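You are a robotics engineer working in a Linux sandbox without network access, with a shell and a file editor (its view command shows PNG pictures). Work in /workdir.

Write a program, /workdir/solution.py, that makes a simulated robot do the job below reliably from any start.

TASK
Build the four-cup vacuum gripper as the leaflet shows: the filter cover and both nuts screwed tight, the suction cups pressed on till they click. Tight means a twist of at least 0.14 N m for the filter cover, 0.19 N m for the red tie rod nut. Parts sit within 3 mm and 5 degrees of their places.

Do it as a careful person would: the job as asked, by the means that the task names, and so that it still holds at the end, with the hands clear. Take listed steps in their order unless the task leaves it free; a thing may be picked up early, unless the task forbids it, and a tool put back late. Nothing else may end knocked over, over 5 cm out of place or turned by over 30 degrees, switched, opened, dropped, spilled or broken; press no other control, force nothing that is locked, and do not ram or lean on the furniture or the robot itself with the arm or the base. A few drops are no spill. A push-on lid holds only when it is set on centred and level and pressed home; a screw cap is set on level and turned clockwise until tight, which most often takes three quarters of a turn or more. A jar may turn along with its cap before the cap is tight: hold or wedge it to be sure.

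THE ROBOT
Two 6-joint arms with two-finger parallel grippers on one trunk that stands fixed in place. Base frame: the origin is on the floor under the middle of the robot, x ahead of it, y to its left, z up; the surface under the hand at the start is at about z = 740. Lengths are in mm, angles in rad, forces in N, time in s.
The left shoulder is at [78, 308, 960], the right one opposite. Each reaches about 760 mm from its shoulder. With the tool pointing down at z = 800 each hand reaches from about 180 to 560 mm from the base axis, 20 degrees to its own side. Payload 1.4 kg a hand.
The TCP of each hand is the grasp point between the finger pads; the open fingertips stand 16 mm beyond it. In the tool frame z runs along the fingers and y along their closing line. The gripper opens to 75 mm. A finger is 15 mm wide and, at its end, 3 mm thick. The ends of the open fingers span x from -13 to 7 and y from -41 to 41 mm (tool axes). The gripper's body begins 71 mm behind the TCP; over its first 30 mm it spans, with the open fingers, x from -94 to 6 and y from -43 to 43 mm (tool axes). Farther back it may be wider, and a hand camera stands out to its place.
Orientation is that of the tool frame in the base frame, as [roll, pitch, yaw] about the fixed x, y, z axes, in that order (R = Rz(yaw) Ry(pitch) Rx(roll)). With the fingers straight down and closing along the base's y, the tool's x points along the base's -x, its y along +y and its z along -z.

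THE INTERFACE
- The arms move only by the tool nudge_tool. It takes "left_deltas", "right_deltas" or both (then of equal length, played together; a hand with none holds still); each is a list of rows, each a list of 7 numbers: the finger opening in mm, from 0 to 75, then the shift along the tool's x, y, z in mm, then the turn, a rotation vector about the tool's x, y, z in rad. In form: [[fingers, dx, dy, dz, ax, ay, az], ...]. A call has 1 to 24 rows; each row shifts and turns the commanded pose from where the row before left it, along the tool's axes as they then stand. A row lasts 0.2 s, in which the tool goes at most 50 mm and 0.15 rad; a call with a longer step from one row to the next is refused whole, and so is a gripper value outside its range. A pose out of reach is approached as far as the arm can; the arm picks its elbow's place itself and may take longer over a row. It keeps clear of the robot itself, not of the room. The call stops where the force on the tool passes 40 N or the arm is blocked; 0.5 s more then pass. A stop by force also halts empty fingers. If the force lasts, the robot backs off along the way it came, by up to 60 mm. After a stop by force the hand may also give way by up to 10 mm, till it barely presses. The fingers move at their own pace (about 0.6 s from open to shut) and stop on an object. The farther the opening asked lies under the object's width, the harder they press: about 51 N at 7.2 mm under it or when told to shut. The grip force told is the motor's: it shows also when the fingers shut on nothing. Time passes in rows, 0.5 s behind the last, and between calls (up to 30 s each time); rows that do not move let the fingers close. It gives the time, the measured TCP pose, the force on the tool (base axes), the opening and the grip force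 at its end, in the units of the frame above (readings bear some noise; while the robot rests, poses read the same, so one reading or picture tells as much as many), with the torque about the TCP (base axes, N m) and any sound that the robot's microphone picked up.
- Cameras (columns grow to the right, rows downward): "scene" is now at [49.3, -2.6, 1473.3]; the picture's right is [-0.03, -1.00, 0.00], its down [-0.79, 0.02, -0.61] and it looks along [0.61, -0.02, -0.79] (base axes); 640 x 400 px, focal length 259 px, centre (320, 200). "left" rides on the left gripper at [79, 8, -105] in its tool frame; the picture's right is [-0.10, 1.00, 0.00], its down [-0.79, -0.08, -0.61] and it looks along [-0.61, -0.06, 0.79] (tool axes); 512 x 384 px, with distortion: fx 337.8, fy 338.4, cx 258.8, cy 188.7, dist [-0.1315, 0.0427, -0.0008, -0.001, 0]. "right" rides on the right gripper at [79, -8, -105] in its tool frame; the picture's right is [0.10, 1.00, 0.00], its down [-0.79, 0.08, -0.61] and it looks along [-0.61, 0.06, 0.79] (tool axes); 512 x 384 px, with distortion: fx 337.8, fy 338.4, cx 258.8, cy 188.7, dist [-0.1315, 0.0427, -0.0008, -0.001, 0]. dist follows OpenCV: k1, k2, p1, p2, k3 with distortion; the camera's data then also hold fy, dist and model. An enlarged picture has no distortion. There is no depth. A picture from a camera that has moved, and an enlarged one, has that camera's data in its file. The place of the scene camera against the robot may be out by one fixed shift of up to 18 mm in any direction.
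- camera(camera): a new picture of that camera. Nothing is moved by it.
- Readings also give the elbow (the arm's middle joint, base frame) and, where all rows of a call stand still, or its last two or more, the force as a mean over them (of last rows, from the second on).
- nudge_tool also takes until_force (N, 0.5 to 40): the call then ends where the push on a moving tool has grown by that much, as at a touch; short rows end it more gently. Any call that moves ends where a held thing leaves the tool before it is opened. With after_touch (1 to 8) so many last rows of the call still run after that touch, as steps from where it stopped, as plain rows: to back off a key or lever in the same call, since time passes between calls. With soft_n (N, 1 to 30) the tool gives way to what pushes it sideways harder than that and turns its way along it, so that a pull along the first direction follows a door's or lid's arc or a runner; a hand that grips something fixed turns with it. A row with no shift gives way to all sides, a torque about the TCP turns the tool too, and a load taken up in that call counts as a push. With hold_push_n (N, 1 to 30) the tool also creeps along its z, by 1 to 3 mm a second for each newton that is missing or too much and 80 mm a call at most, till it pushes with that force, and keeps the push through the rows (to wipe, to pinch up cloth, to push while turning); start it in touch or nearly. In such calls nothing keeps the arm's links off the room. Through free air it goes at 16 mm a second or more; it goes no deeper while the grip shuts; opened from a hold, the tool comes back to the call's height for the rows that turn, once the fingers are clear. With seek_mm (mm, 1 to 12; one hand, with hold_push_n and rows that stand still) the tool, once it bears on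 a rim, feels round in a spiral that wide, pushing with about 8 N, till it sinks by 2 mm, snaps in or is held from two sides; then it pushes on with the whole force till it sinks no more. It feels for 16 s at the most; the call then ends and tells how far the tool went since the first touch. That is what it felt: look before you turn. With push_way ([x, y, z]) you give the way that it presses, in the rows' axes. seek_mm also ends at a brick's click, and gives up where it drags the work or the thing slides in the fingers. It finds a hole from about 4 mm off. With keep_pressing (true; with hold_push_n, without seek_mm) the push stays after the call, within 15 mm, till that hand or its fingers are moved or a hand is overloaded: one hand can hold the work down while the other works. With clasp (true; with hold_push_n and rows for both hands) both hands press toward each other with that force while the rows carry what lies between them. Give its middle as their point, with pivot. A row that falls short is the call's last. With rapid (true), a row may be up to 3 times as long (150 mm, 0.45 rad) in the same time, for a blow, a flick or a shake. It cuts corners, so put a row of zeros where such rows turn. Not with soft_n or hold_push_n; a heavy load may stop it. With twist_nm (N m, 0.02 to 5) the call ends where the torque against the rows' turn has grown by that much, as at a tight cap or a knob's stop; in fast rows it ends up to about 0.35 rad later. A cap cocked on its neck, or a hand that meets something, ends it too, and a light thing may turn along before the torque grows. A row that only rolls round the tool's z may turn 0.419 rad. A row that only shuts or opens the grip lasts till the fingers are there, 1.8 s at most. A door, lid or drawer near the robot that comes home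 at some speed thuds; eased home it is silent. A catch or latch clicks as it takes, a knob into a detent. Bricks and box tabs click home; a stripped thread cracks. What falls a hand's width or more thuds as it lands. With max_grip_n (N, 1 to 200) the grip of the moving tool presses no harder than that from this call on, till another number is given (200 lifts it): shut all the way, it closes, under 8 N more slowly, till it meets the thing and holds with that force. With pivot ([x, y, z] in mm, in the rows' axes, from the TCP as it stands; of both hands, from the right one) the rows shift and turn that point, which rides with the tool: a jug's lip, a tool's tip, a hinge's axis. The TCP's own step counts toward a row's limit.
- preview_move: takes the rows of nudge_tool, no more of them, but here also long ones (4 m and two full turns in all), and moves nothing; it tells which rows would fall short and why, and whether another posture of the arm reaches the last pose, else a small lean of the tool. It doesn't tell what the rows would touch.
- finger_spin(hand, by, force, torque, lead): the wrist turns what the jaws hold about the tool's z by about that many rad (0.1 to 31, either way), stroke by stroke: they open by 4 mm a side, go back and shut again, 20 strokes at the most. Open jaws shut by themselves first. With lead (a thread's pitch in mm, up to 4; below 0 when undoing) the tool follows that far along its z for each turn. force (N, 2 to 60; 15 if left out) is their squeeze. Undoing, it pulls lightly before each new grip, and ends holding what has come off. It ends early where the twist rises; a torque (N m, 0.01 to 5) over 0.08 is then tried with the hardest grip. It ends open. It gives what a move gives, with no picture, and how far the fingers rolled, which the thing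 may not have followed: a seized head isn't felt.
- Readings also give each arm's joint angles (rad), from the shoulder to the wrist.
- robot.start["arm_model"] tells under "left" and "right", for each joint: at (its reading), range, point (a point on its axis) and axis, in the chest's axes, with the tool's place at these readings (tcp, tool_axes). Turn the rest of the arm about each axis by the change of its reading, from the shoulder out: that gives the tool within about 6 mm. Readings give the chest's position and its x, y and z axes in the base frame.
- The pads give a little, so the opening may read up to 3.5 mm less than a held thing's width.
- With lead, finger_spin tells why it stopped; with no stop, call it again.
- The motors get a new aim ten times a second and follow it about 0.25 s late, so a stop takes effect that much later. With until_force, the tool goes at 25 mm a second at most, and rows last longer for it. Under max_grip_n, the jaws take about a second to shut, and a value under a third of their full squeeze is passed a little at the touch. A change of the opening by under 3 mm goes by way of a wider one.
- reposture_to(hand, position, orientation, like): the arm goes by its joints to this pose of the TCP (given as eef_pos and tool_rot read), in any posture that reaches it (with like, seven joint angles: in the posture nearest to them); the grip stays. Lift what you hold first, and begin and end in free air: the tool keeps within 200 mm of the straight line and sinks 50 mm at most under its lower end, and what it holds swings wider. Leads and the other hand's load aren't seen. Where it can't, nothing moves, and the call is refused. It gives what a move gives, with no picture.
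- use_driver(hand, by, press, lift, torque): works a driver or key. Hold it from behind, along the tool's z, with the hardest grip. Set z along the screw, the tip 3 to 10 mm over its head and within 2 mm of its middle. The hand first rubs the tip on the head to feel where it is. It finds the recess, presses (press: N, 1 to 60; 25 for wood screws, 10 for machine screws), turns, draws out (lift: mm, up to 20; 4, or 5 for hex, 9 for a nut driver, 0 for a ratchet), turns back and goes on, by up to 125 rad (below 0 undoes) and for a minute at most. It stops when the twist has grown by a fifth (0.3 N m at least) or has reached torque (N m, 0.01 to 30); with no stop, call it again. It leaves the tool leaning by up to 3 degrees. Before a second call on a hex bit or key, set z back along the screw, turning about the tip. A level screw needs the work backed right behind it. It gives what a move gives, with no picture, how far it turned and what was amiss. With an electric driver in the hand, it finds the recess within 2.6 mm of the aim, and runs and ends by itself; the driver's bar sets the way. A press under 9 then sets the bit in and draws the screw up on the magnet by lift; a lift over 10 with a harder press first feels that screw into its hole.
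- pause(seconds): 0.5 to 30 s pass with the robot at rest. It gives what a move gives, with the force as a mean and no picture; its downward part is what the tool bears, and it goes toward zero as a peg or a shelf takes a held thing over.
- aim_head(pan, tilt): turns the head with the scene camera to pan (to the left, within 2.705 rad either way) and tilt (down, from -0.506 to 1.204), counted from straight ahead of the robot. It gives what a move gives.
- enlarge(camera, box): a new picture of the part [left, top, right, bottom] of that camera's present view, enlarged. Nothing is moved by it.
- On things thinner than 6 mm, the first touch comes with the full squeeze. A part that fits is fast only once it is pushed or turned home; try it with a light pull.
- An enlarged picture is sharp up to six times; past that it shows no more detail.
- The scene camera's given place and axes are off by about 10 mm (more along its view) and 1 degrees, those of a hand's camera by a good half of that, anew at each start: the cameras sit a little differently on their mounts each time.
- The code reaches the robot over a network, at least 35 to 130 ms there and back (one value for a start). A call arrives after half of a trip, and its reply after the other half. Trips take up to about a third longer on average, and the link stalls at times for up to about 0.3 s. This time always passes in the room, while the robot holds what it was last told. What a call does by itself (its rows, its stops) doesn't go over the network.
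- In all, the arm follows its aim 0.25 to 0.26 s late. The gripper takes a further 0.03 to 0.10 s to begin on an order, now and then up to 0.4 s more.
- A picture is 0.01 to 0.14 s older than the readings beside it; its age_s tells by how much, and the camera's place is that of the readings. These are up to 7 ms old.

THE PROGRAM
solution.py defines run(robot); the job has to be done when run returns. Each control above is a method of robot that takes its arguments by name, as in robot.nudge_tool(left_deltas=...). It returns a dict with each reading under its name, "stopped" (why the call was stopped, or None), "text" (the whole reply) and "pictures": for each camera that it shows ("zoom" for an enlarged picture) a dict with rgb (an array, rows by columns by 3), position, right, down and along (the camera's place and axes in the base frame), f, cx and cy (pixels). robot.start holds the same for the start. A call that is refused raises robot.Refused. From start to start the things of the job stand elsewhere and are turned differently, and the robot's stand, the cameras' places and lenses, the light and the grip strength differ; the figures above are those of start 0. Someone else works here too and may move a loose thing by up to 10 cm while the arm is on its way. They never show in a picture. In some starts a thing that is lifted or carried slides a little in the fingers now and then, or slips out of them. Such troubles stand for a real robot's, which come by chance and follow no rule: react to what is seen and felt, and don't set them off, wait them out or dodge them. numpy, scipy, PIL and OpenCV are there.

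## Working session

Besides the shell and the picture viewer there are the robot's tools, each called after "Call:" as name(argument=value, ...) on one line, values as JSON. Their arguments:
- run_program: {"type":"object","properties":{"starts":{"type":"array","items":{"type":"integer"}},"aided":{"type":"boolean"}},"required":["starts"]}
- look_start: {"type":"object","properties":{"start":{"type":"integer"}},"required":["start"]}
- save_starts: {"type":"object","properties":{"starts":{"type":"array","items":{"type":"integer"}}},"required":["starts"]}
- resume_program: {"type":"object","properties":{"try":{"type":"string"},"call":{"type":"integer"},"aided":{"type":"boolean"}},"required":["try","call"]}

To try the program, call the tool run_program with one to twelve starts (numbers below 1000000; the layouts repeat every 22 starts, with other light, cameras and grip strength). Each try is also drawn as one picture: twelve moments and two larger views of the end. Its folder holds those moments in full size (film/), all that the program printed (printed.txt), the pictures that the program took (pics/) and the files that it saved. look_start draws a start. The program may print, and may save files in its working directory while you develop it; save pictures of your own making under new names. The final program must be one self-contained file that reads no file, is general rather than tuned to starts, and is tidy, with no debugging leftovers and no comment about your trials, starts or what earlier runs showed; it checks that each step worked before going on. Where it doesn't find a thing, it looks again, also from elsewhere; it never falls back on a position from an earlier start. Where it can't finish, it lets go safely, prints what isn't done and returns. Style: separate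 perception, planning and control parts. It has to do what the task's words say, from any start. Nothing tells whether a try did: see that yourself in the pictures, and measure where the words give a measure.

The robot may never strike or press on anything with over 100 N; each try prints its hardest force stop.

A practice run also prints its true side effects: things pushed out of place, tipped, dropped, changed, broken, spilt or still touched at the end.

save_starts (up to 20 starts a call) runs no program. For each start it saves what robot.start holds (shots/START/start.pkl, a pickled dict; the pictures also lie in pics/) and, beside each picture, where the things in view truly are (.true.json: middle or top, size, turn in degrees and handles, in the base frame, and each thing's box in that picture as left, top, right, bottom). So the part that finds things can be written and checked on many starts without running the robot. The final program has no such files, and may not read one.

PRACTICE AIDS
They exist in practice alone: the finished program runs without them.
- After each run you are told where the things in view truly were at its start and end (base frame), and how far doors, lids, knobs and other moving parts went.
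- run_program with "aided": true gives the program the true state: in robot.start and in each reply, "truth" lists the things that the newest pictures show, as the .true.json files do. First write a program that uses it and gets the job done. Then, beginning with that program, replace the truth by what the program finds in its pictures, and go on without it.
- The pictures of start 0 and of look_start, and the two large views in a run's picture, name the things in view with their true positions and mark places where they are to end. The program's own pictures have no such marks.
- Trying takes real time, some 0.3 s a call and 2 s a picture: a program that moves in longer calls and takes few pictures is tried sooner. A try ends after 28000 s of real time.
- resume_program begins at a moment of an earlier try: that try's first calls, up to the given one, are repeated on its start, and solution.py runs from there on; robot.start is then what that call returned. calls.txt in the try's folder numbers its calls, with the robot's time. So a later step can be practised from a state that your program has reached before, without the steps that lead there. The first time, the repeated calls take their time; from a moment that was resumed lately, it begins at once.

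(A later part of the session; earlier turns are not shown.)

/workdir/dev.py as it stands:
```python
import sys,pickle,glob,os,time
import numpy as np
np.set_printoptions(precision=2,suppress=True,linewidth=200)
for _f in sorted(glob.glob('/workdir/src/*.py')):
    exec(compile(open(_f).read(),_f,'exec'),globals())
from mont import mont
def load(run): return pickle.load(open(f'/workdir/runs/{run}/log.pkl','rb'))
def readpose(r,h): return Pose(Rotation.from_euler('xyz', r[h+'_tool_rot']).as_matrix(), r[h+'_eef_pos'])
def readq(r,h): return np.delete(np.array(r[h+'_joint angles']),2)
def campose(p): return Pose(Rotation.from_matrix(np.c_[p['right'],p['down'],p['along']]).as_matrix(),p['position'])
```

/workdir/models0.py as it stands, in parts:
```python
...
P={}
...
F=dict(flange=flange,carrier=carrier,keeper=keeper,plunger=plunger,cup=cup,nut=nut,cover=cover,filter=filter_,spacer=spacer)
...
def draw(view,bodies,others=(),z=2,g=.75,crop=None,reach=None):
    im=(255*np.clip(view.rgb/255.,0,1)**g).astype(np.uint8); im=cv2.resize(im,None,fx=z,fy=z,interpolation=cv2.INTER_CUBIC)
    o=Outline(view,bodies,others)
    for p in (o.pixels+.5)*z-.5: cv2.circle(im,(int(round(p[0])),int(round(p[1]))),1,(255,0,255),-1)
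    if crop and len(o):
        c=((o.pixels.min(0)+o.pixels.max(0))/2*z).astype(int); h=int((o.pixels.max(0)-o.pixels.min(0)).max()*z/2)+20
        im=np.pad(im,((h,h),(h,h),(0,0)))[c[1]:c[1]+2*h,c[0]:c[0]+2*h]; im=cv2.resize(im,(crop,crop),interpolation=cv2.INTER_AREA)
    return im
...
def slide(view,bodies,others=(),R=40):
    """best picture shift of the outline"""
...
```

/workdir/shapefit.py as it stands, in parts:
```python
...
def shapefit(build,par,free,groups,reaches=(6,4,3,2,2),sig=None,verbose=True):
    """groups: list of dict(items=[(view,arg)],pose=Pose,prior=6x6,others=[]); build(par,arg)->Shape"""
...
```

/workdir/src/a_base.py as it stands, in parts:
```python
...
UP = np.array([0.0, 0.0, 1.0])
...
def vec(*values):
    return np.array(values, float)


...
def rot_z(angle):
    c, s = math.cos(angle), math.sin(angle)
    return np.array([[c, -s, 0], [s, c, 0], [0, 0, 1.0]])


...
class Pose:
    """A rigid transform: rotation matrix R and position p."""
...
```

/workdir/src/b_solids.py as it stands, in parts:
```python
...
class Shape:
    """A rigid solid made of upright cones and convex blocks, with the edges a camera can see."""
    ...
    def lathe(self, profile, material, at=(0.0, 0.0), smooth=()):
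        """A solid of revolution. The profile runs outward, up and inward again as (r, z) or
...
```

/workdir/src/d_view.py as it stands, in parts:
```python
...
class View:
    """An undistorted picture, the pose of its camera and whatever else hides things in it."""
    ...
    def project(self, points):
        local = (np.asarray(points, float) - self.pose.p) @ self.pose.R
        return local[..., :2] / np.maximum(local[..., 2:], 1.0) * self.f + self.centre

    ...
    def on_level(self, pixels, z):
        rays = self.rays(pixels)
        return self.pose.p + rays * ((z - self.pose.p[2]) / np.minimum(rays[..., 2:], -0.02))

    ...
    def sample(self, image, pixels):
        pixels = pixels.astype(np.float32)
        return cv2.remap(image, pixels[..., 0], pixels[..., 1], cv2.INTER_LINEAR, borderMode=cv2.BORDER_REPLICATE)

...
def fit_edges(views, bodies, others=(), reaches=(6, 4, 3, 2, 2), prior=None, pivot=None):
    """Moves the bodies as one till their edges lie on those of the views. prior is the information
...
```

View /workdir/tmp/a.png

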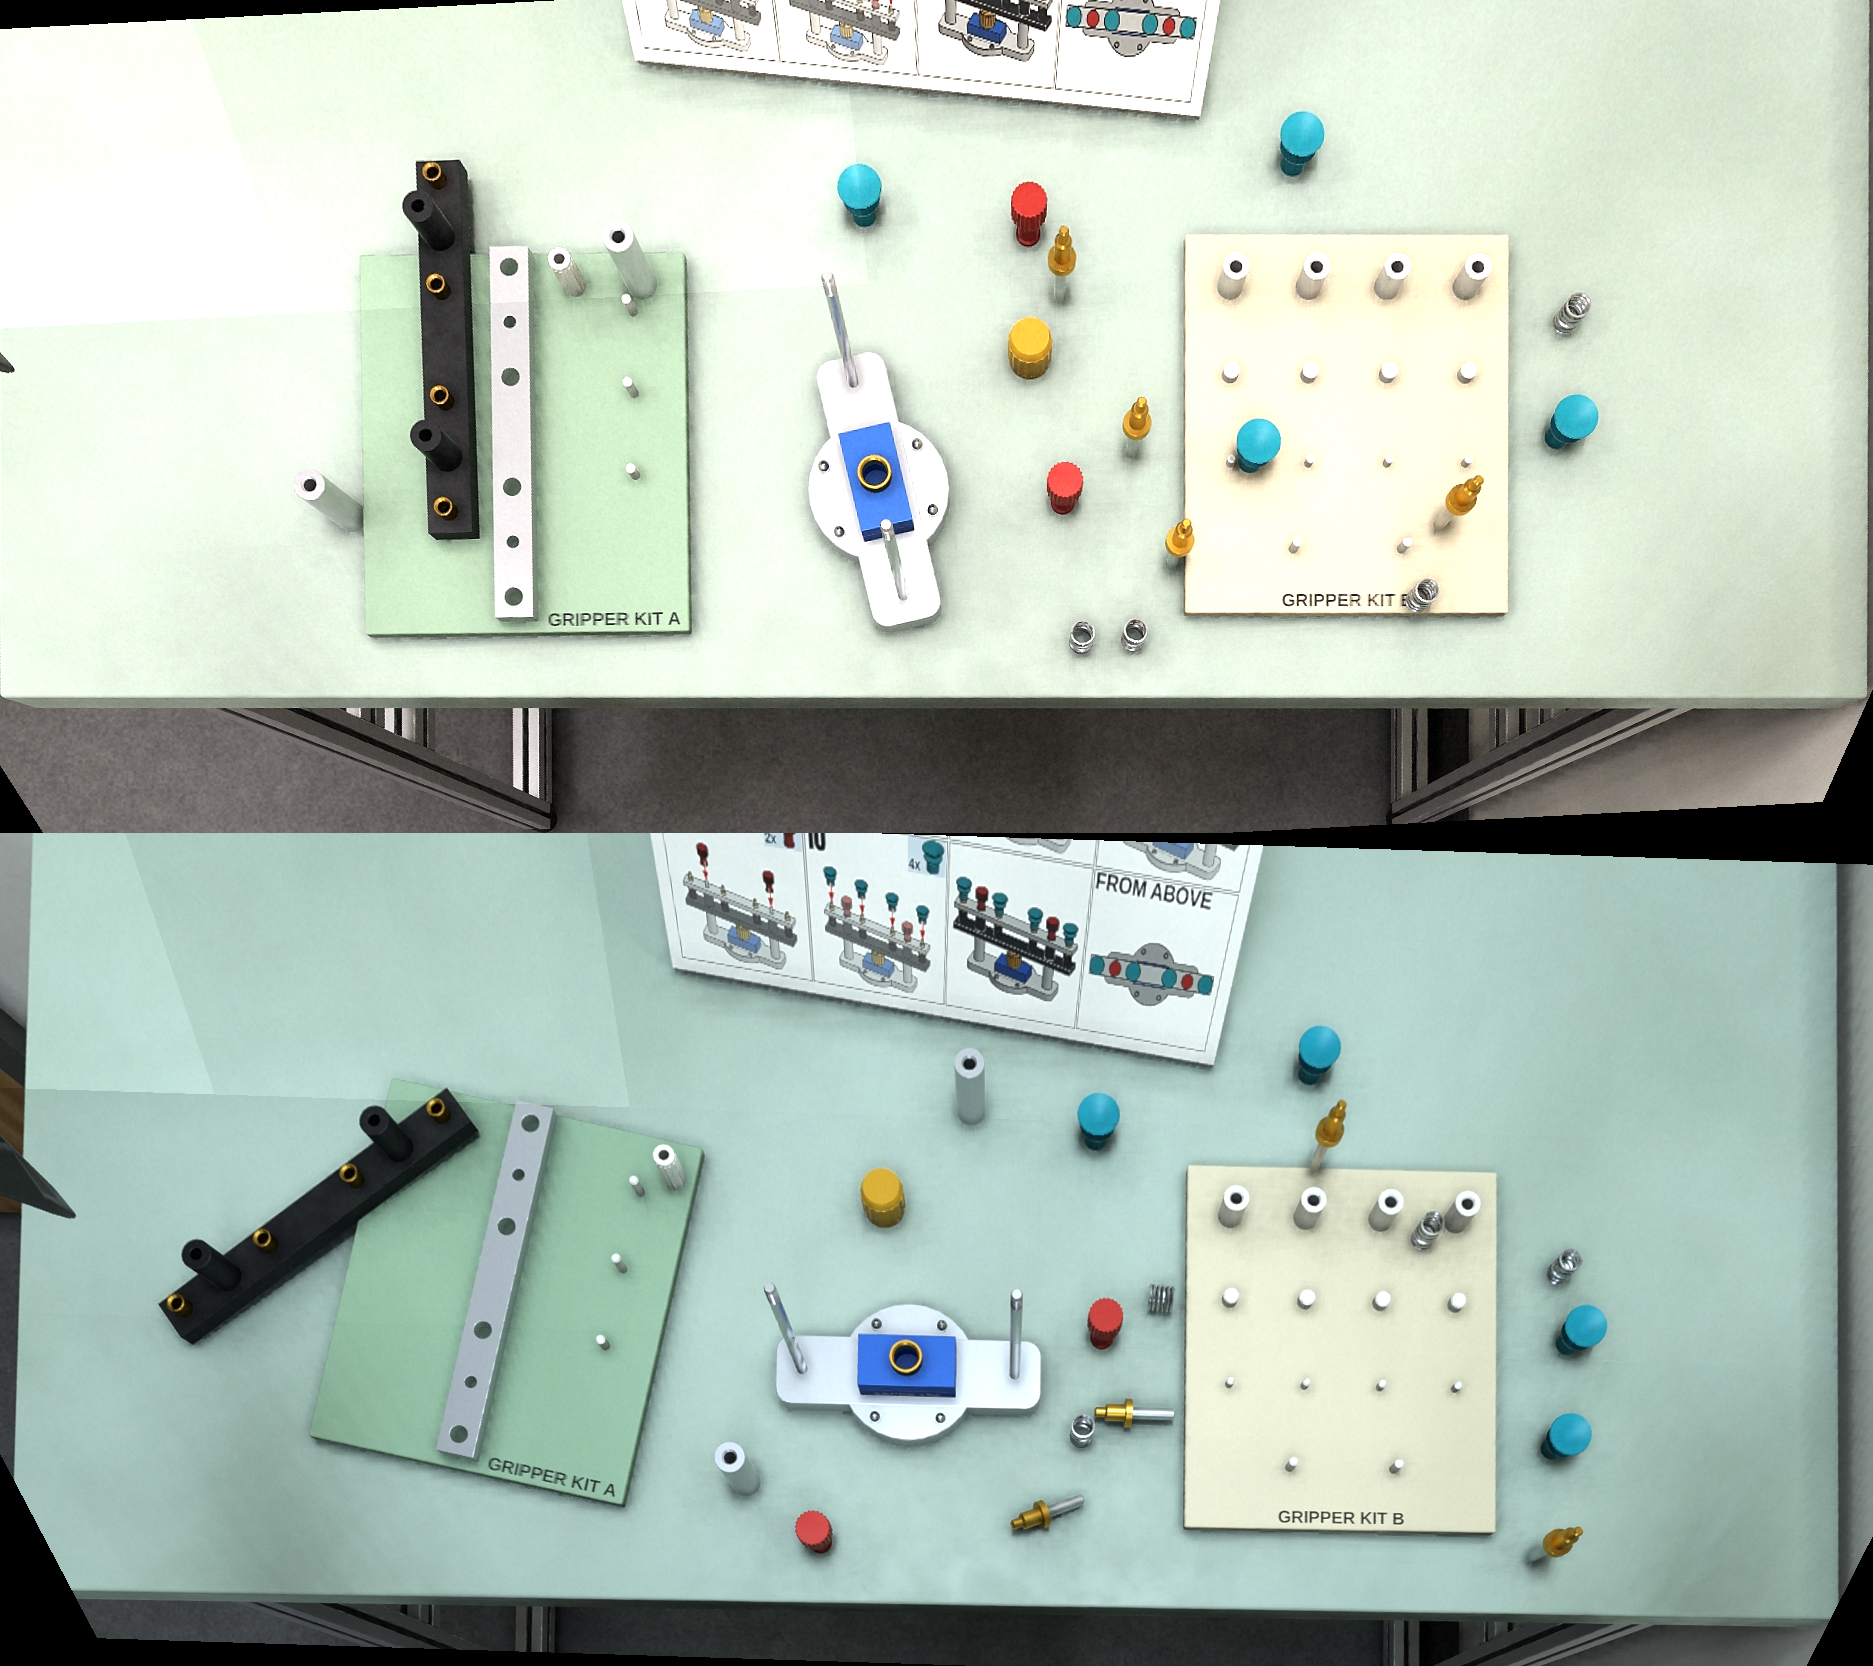

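```bash
cd /workdir; cat > tmp/a.py <<'EOF'
from models0 import *
import json,collections
S=collections.defaultdict(list)
for s in range(20):
    seen=set()
    for f in glob.glob(f'shots/{s}/pics/*.true.json'):
        j=json.load(open(f)); th=j if isinstance(j,list) else j.get('things',j)
        for t in th:
            k=(t['name'],tuple(t['centre']))
            if k in seen: continue
            seen.add(k); S[(t['name'],tuple(t['size']),t['tilt'],t['foot_top_z'][1]-t['foot_top_z'][0])].append(s)
for k in sorted(S): print(k,len(S[k]),sorted(set(S[k])) if len(S[k])<8 else '')
print(t)
im=[]
for run in('006_start0','006_start16'):
    for p in load(run):
        if p['tag'] and 'spring' in p['tag']: im.append((255*np.clip(p['rgb']/255.*1.3,0,1)**.8).astype(np.uint8)); print(p['f'],end=' ')
im=im[:12]
cv2.imwrite('tmp/a.png',np.vstack([np.hstack(im[k:k+4]) for k in range(0,len(im)//4*4,4)])[...,::-1])
EOF
./py tmp/a.py
```

```text
('carrier bar', (270.0, 32.0, 36.0), 0, 36.0) 10 
('carrier bar', (270.0, 32.0, 36.0), 2, 46.0) 1 [15]
('carrier bar', (270.0, 32.0, 36.0), 3, 46.0) 2 [0, 18]
('carrier bar', (270.0, 32.0, 36.0), 3, 49.0) 1 [4]
('carrier bar', (270.0, 32.0, 36.0), 4, 46.0) 1 [14]
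('carrier bar', (270.0, 32.0, 36.0), 4, 49.0) 1 [16]
('carrier bar', (270.0, 32.0, 36.0), 5, 49.0) 1 [11]
('carrier bar', (270.0, 32.0, 36.0), 5, 51.0) 2 [10, 13]
('carrier bar', (270.0, 32.0, 36.0), 8, 49.0) 1 [8]
('coil spring', (18.0, 17.0, 20.0), 0, 20.0) 73 
('coil spring', (18.0, 17.0, 20.0), 90, 17.0) 1 [16]
('coil spring', (18.0, 17.0, 20.0), 90, 23.0) 2 [2, 8]
('coil spring', (18.0, 17.0, 20.0), 90, 25.0) 1 [19]
('cup plunger', (20.0, 20.0, 61.0), 0, 61.0) 73 
('cup plunger', (20.0, 20.0, 61.0), 79, 36.0) 1 [16]
('cup plunger', (20.0, 20.0, 61.0), 90, 22.0) 1 [16]
('cup plunger', (20.0, 20.0, 61.0), 90, 24.0) 1 [2]
('filter cover', (32.0, 32.0, 24.0), 0, 23.0) 20 
('filter element', (17.0, 17.0, 26.0), 0, 26.0) 18 
('gripper flange', (200.0, 104.0, 112.0), 0, 112.0) 20 
('keeper bar', (270.0, 28.0, 8.0), 0, 8.0) 19 
('keeper bar', (270.0, 28.0, 8.0), 3, 21.0) 1 [8]
('red tie rod nut', (26.0, 26.0, 31.0), 0, 31.0) 26 
('red tie rod nut', (26.0, 26.0, 31.0), 180, 31.0) 1 [4]
('spacer tube', (22.0, 21.0, 44.0), 0, 44.0) 40 
('suction cup', (32.0, 32.0, 24.0), 0, 24.0) 2 [1, 14]
{'name': 'red tie rod nut', 'centre': [378.0, 99.0, 755.0], 'size': [26.0, 26.0, 31.0], 'yaw': 36.0, 'tilt': 0, 'foot_top_z': [740.0, 771.0]}
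337.8 994.9 337.8 988.2 337.8 951.2 337.8 989.2 337.8 958.9 337.8 988.2 337.8 951.8 
```

View /workdir/tmp/a.png

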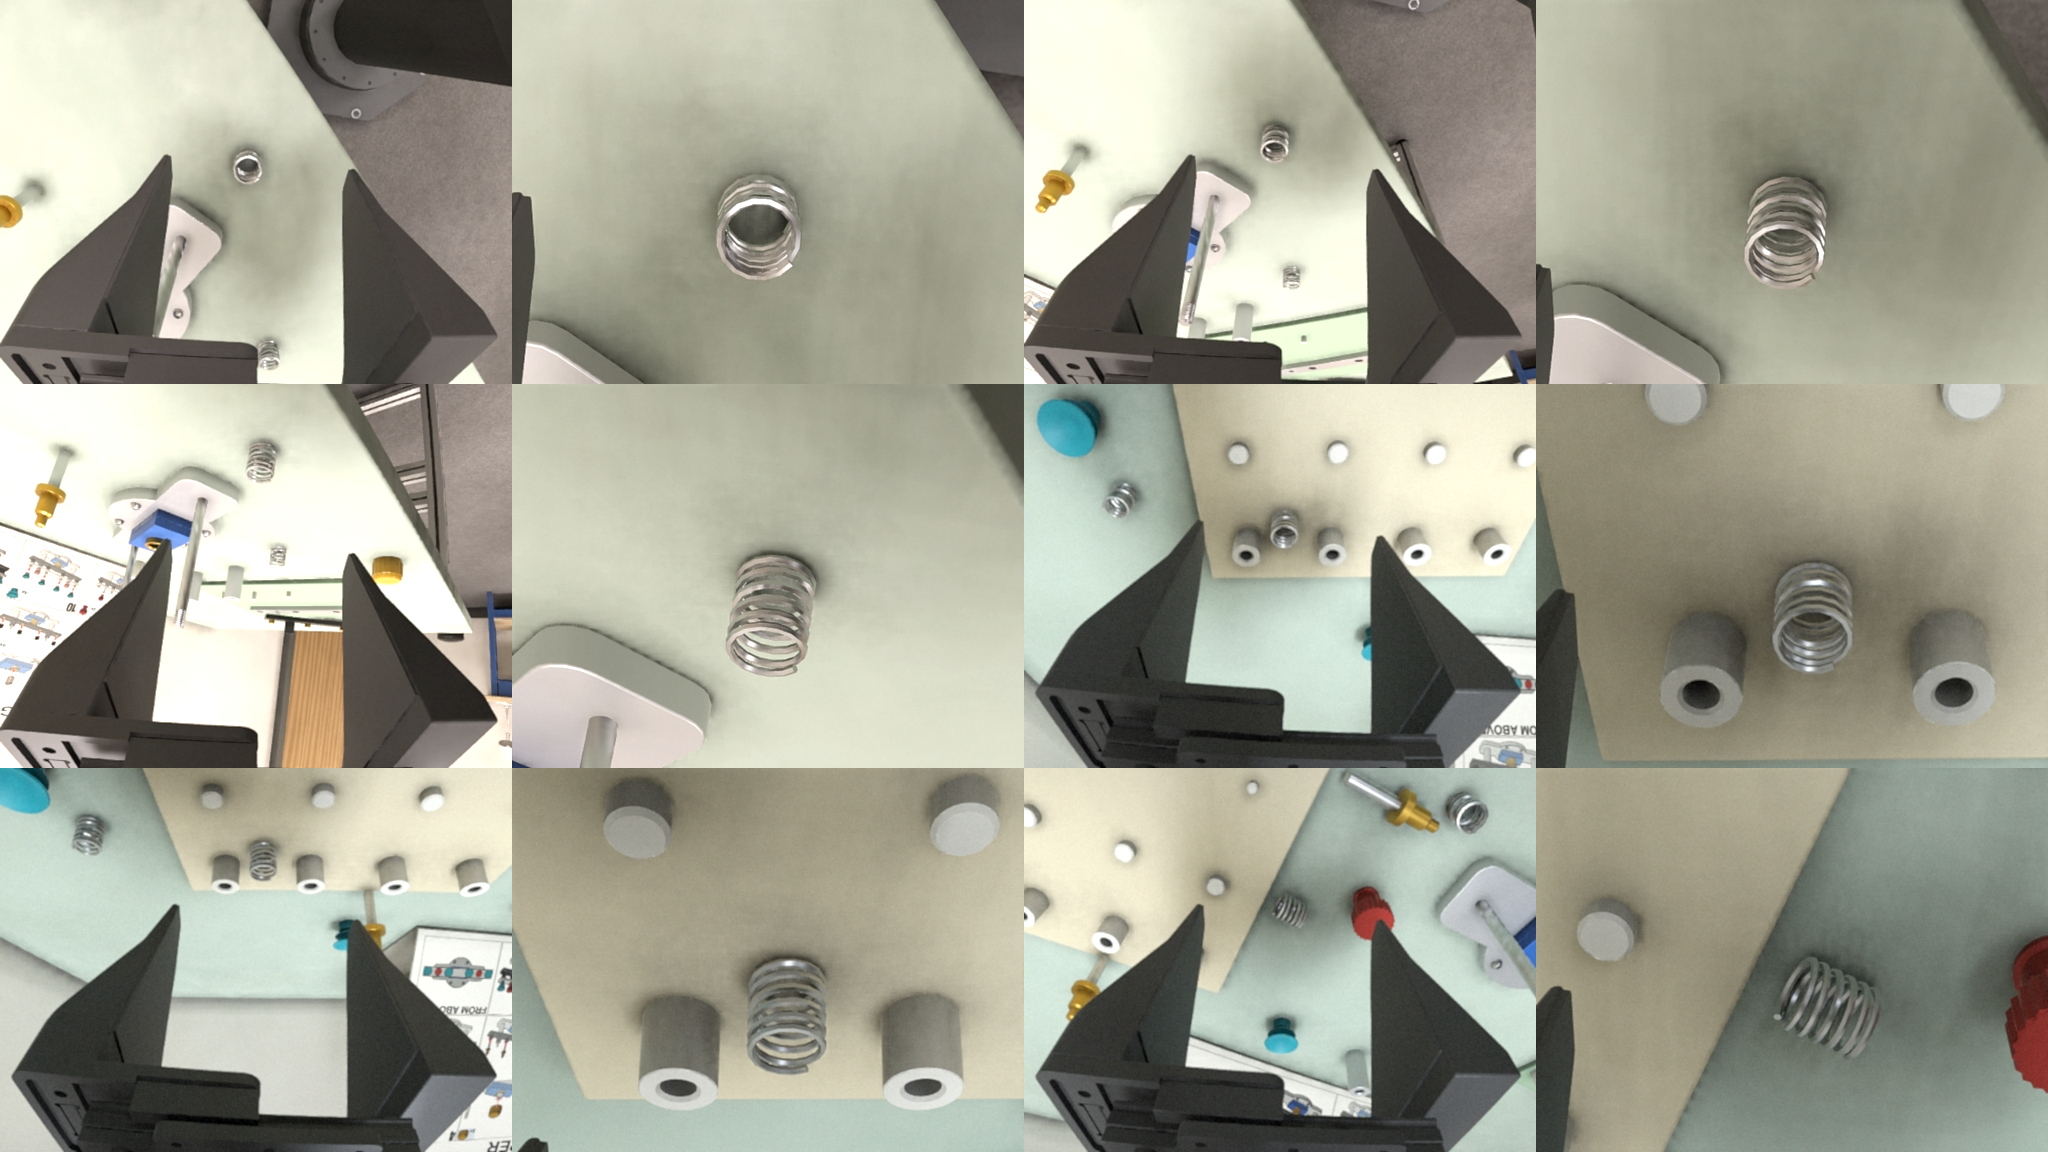

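```bash
cd /workdir; cat > tmp/a.py <<'EOF'
from models0 import *
def stitch(pictures):
    first = pictures[0]
    corners = np.round([(first['cx'] - p['cx'], first['cy'] - p['cy']) for p in pictures]).astype(int)
    low = corners.min(0)
    height, width = first['rgb'].shape[:2]
    size = corners.max(0) - low + (width, height)
    canvas = np.zeros((size[1], size[0], 3), np.float32)
    for picture, (u, v) in zip(pictures, corners - low):
        tile, place = picture['rgb'].astype(np.float32), canvas[v:v + height, u:u + width]
        shared = (place[..., 1] > 30) & (tile[..., 1] > 30) & (tile.max(-1) < 245)
        if shared.sum() > 500:
            tile *= np.median(place[shared][:, 1] / tile[shared][:, 1])
        place[:] = tile
    return dict(rgb=canvas, f=first['f'], cx=first['cx'] - low[0], cy=first['cy'] - low[1])
rows=[]
for run in ('004_start0','004_start1','004_start2','007_start3','007_start5','007_start7','006_start16'):
    L=load(run); S=[p for p in L if p['tag']=='survey']
    if not S: print(run,set(p['tag'] for p in L)); continue
    print(run,[(p['f'],p['cx'],p['cy']) for p in S[:3]],np.ptp([p['along'] for p in S],axis=0))
    v=View(stitch(S),campose(S[0]))
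    X,Y=np.meshgrid(np.arange(800,200,-1.5),np.arange(760,-680,-1.5),indexing='ij'); im=v.sample(cv2.GaussianBlur(v.rgb,(0,0),1.2),v.project(np.stack([X,Y,0*X+745],-1)))
    t=np.median(im[60:-60,100:-100].reshape(-1,3),0); print(t)
    l=np.log((im+3)/(t+3)); a=l[...,0]-l[...,1]; b=l[...,2]-l[...,1]
    rows.append(np.clip(np.stack([128+a*600,128-(a+b)*300,128+b*600],-1),0,255).astype(np.uint8))
    def at(x,y): i,j=int((800-x)/1.5),int((760-y)/1.5); s=np.s_[i-2:i+3,j-2:j+3]; return vec(np.median(a[s]),np.median(b[s]),np.median(l[s][...,1]))
    print('  A',at(420,290),at(560,300),'B',at(500,-255),at(430,-255))
while len(rows)%2: rows.append(rows[0]*0)
cv2.imwrite('tmp/a.png',np.vstack([np.hstack(rows[k:k+2]) for k in range(0,len(rows),2)])[...,::-1])
EOF
./py tmp/a.py
```

```text
004_start0 {None}
004_start1 {None}
004_start2 {None}
007_start3 [(1084.9, 1212.0, 276.0), (1084.9, 700.0, 276.0), (1084.9, 184.0, 276.0)] [0. 0. 0.]
[144.52 150.53 137.62]
  A [-0.09 -0.09 -0.12] [-0.08 -0.08 -0.02] B [ 0.12 -0.08  0.16] [ 0.13 -0.08  0.13]
007_start5 [(1116.6, 1228.0, 284.0), (1116.6, 696.0, 284.0), (1116.6, 164.0, 284.0)] [0. 0. 0.]
[206.2  223.39 198.49]
  A [0.07 0.09 0.03] [-0.    0.   -0.06] B [ 0.12 -0.07 -0.09] [ 0.11 -0.07  0.13]
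007_start7 [(1160.8, 1224.0, 320.0), (1160.8, 664.0, 320.0), (1160.8, 104.0, 320.0)] [0. 0. 0.]
[183.18 193.17 177.14]
  A [-0.08 -0.07 -0.01] [-0.07 -0.08 -0.04] B [ 0.11 -0.06  0.14] [ 0.11 -0.06  0.13]
006_start16 [(1213.3, 1280.0, 320.0), (1213.3, 856.0, 320.0), (1213.3, 428.0, 320.0)] [0. 0. 0.]
[139.57 163.52 157.02]
  A [-0.09 -0.09  0.  ] [-0.09 -0.09 -0.04] B [ 0.14 -0.07  0.14] [ 0.14 -0.07  0.18]
```

View /workdir/tmp/a.png

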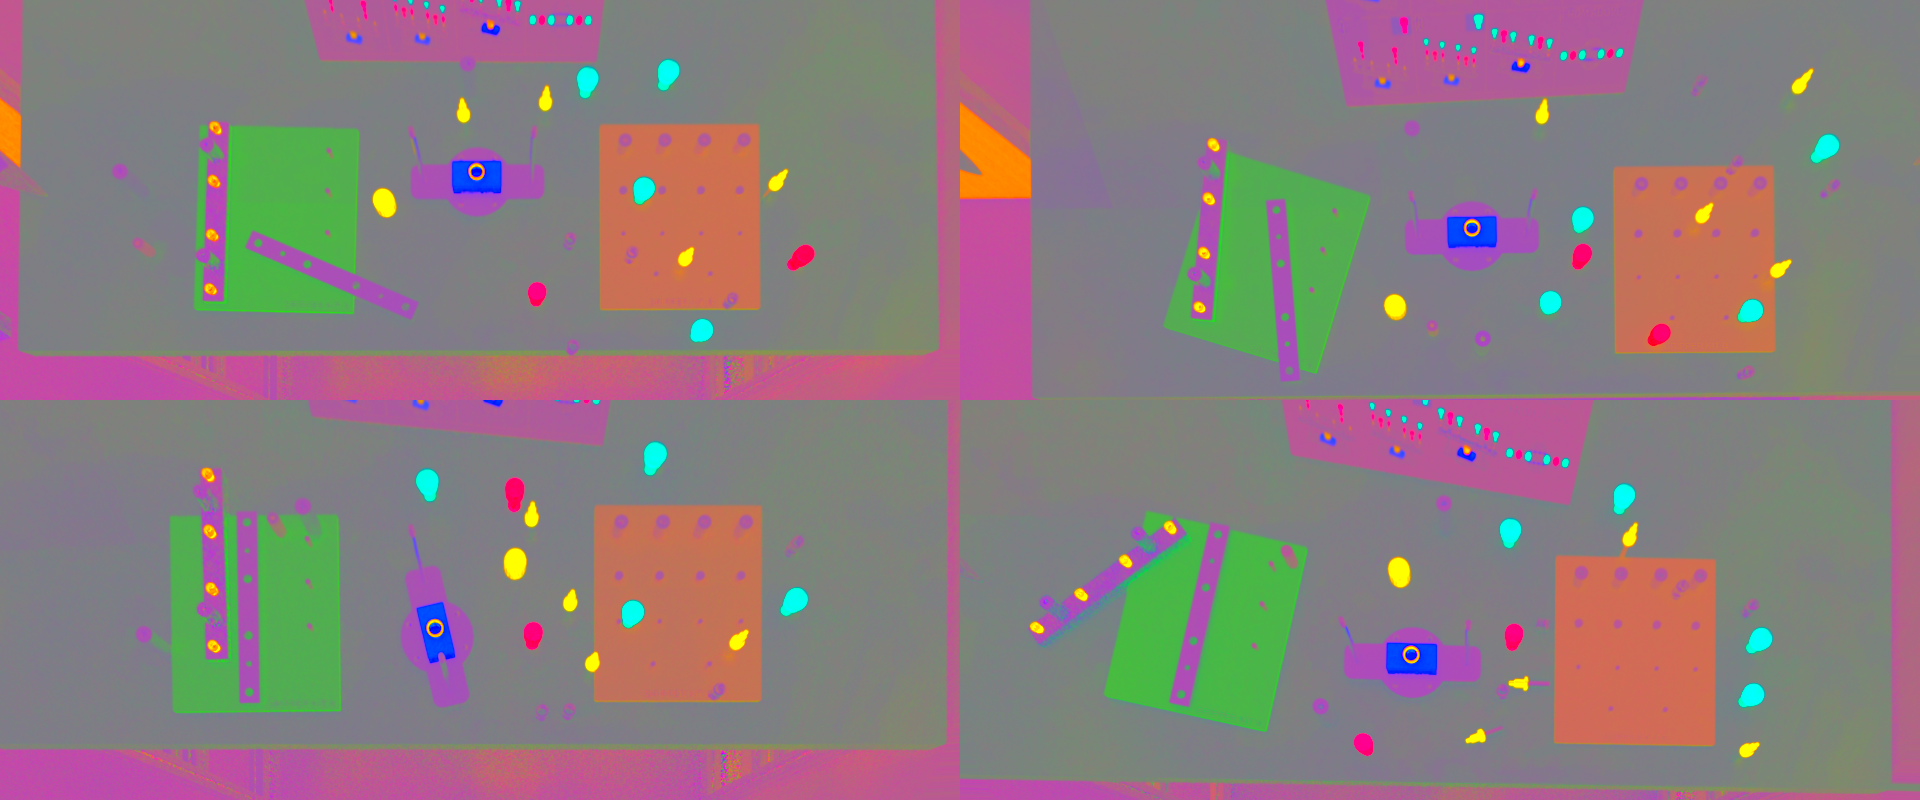

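```bash
cd /workdir; cat >> models0.py <<'EOF'
P['spring']=dict(R=7.9,w=.8,N=5.5,e=.5,ep=.8,H=20,hand=1)
def spring(R,w,N,e,ep,H,hand):
    s=Shape().lathe([(R-w,0),(R+w,0),(R+w,H),(R-w,H),(R-w,0)],WIRE,smooth=range(5))
    t=[0,e,N-e,N]; z=[w,w+ep,H-w-ep,H-w]
    s.coils.append((R,w,t,z if hand>0 else z[::-1])); return s
F['spring']=spring
EOF
cat > tmp/spr.py <<'EOF'
from shapefit import *
G=[]
for run in('006_start0','006_start16'):
    for p in load(run):
        if p['tag'] and 'spring' in p['tag'] and p['f']>500:
            v=View(p,campose(p)); g=cv2.GaussianBlur(v.rgb.mean(2),(0,0),1); t=cv2.GaussianBlur(np.abs(cv2.Laplacian(g,-1)),(0,0),25); t[:60]=0;t[-40:]=0;t[:,:120]=0;t[:,-120:]=0
            c=np.array(np.unravel_index(t.argmax(),t.shape)[::-1]); G.append((v,c))
G=G[:5]; Z=[740,740,740,748,748]
def start(v,c,z,par):
    best=None
    for hand in(1,-1):
      for yaw in np.arange(0,6.28,.52):
        sh=spring(**{**par,'hand':hand}); T=Pose(rot_z(yaw),v.on_level(c,z+10)-UP*10)
        s,q=slide(v,[(sh,T)],R=16); T=Pose(T.R,v.on_level(c+s,z+10)-UP*10)
        f=fit_edges([v],[(sh,T)],reaches=(5,4,3,2,2),prior=np.diag([1/10**2]*3+[1/.05**2]*2+[1/.3**2]))
        if best is None or f.support>best[0]: best=(f.support,hand,yaw,f.motion*T)
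    return best
gr=[]
for (v,c),z in zip(G,Z):
    b=start(v,c,z,P['spring']); print(b[:3]); gr.append(dict(items=[(v,b[1])],pose=b[3],prior=np.diag([1/10**2]*3+[1/.05**2]*2+[1/.3**2])))
bd=lambda p,a:spring(**{**p,'hand':a})
par=shapefit(bd,P['spring'],['R','w','N','e','ep'],gr,(4,3,3,2,2,2,2),sig=dict(N=.2,e=.2))
cv2.imwrite('tmp/a.png',np.hstack([draw(g['items'][0][0],[(bd(par,g['items'][0][1]),g['pose'])],z=4,crop=400) for g in gr])[...,::-1])
EOF
./py tmp/spr.py
```

```text
(0.6243798685144398, 1, np.float64(0.52))
(0.7085226103431649, 1, np.float64(6.24))
(0.6250871416312903, 1, np.float64(5.720000000000001))
(0.6397122439296176, 1, np.float64(3.12))
(0.587340524639145, 1, np.float64(1.04))
R=8.07(0.09), w=0.78(0.02), N=5.55(0.06), e=0.64(0.06), ep=1.14(0.25)
[0.61 0.72 0.64 0.65 0.6 ]
```

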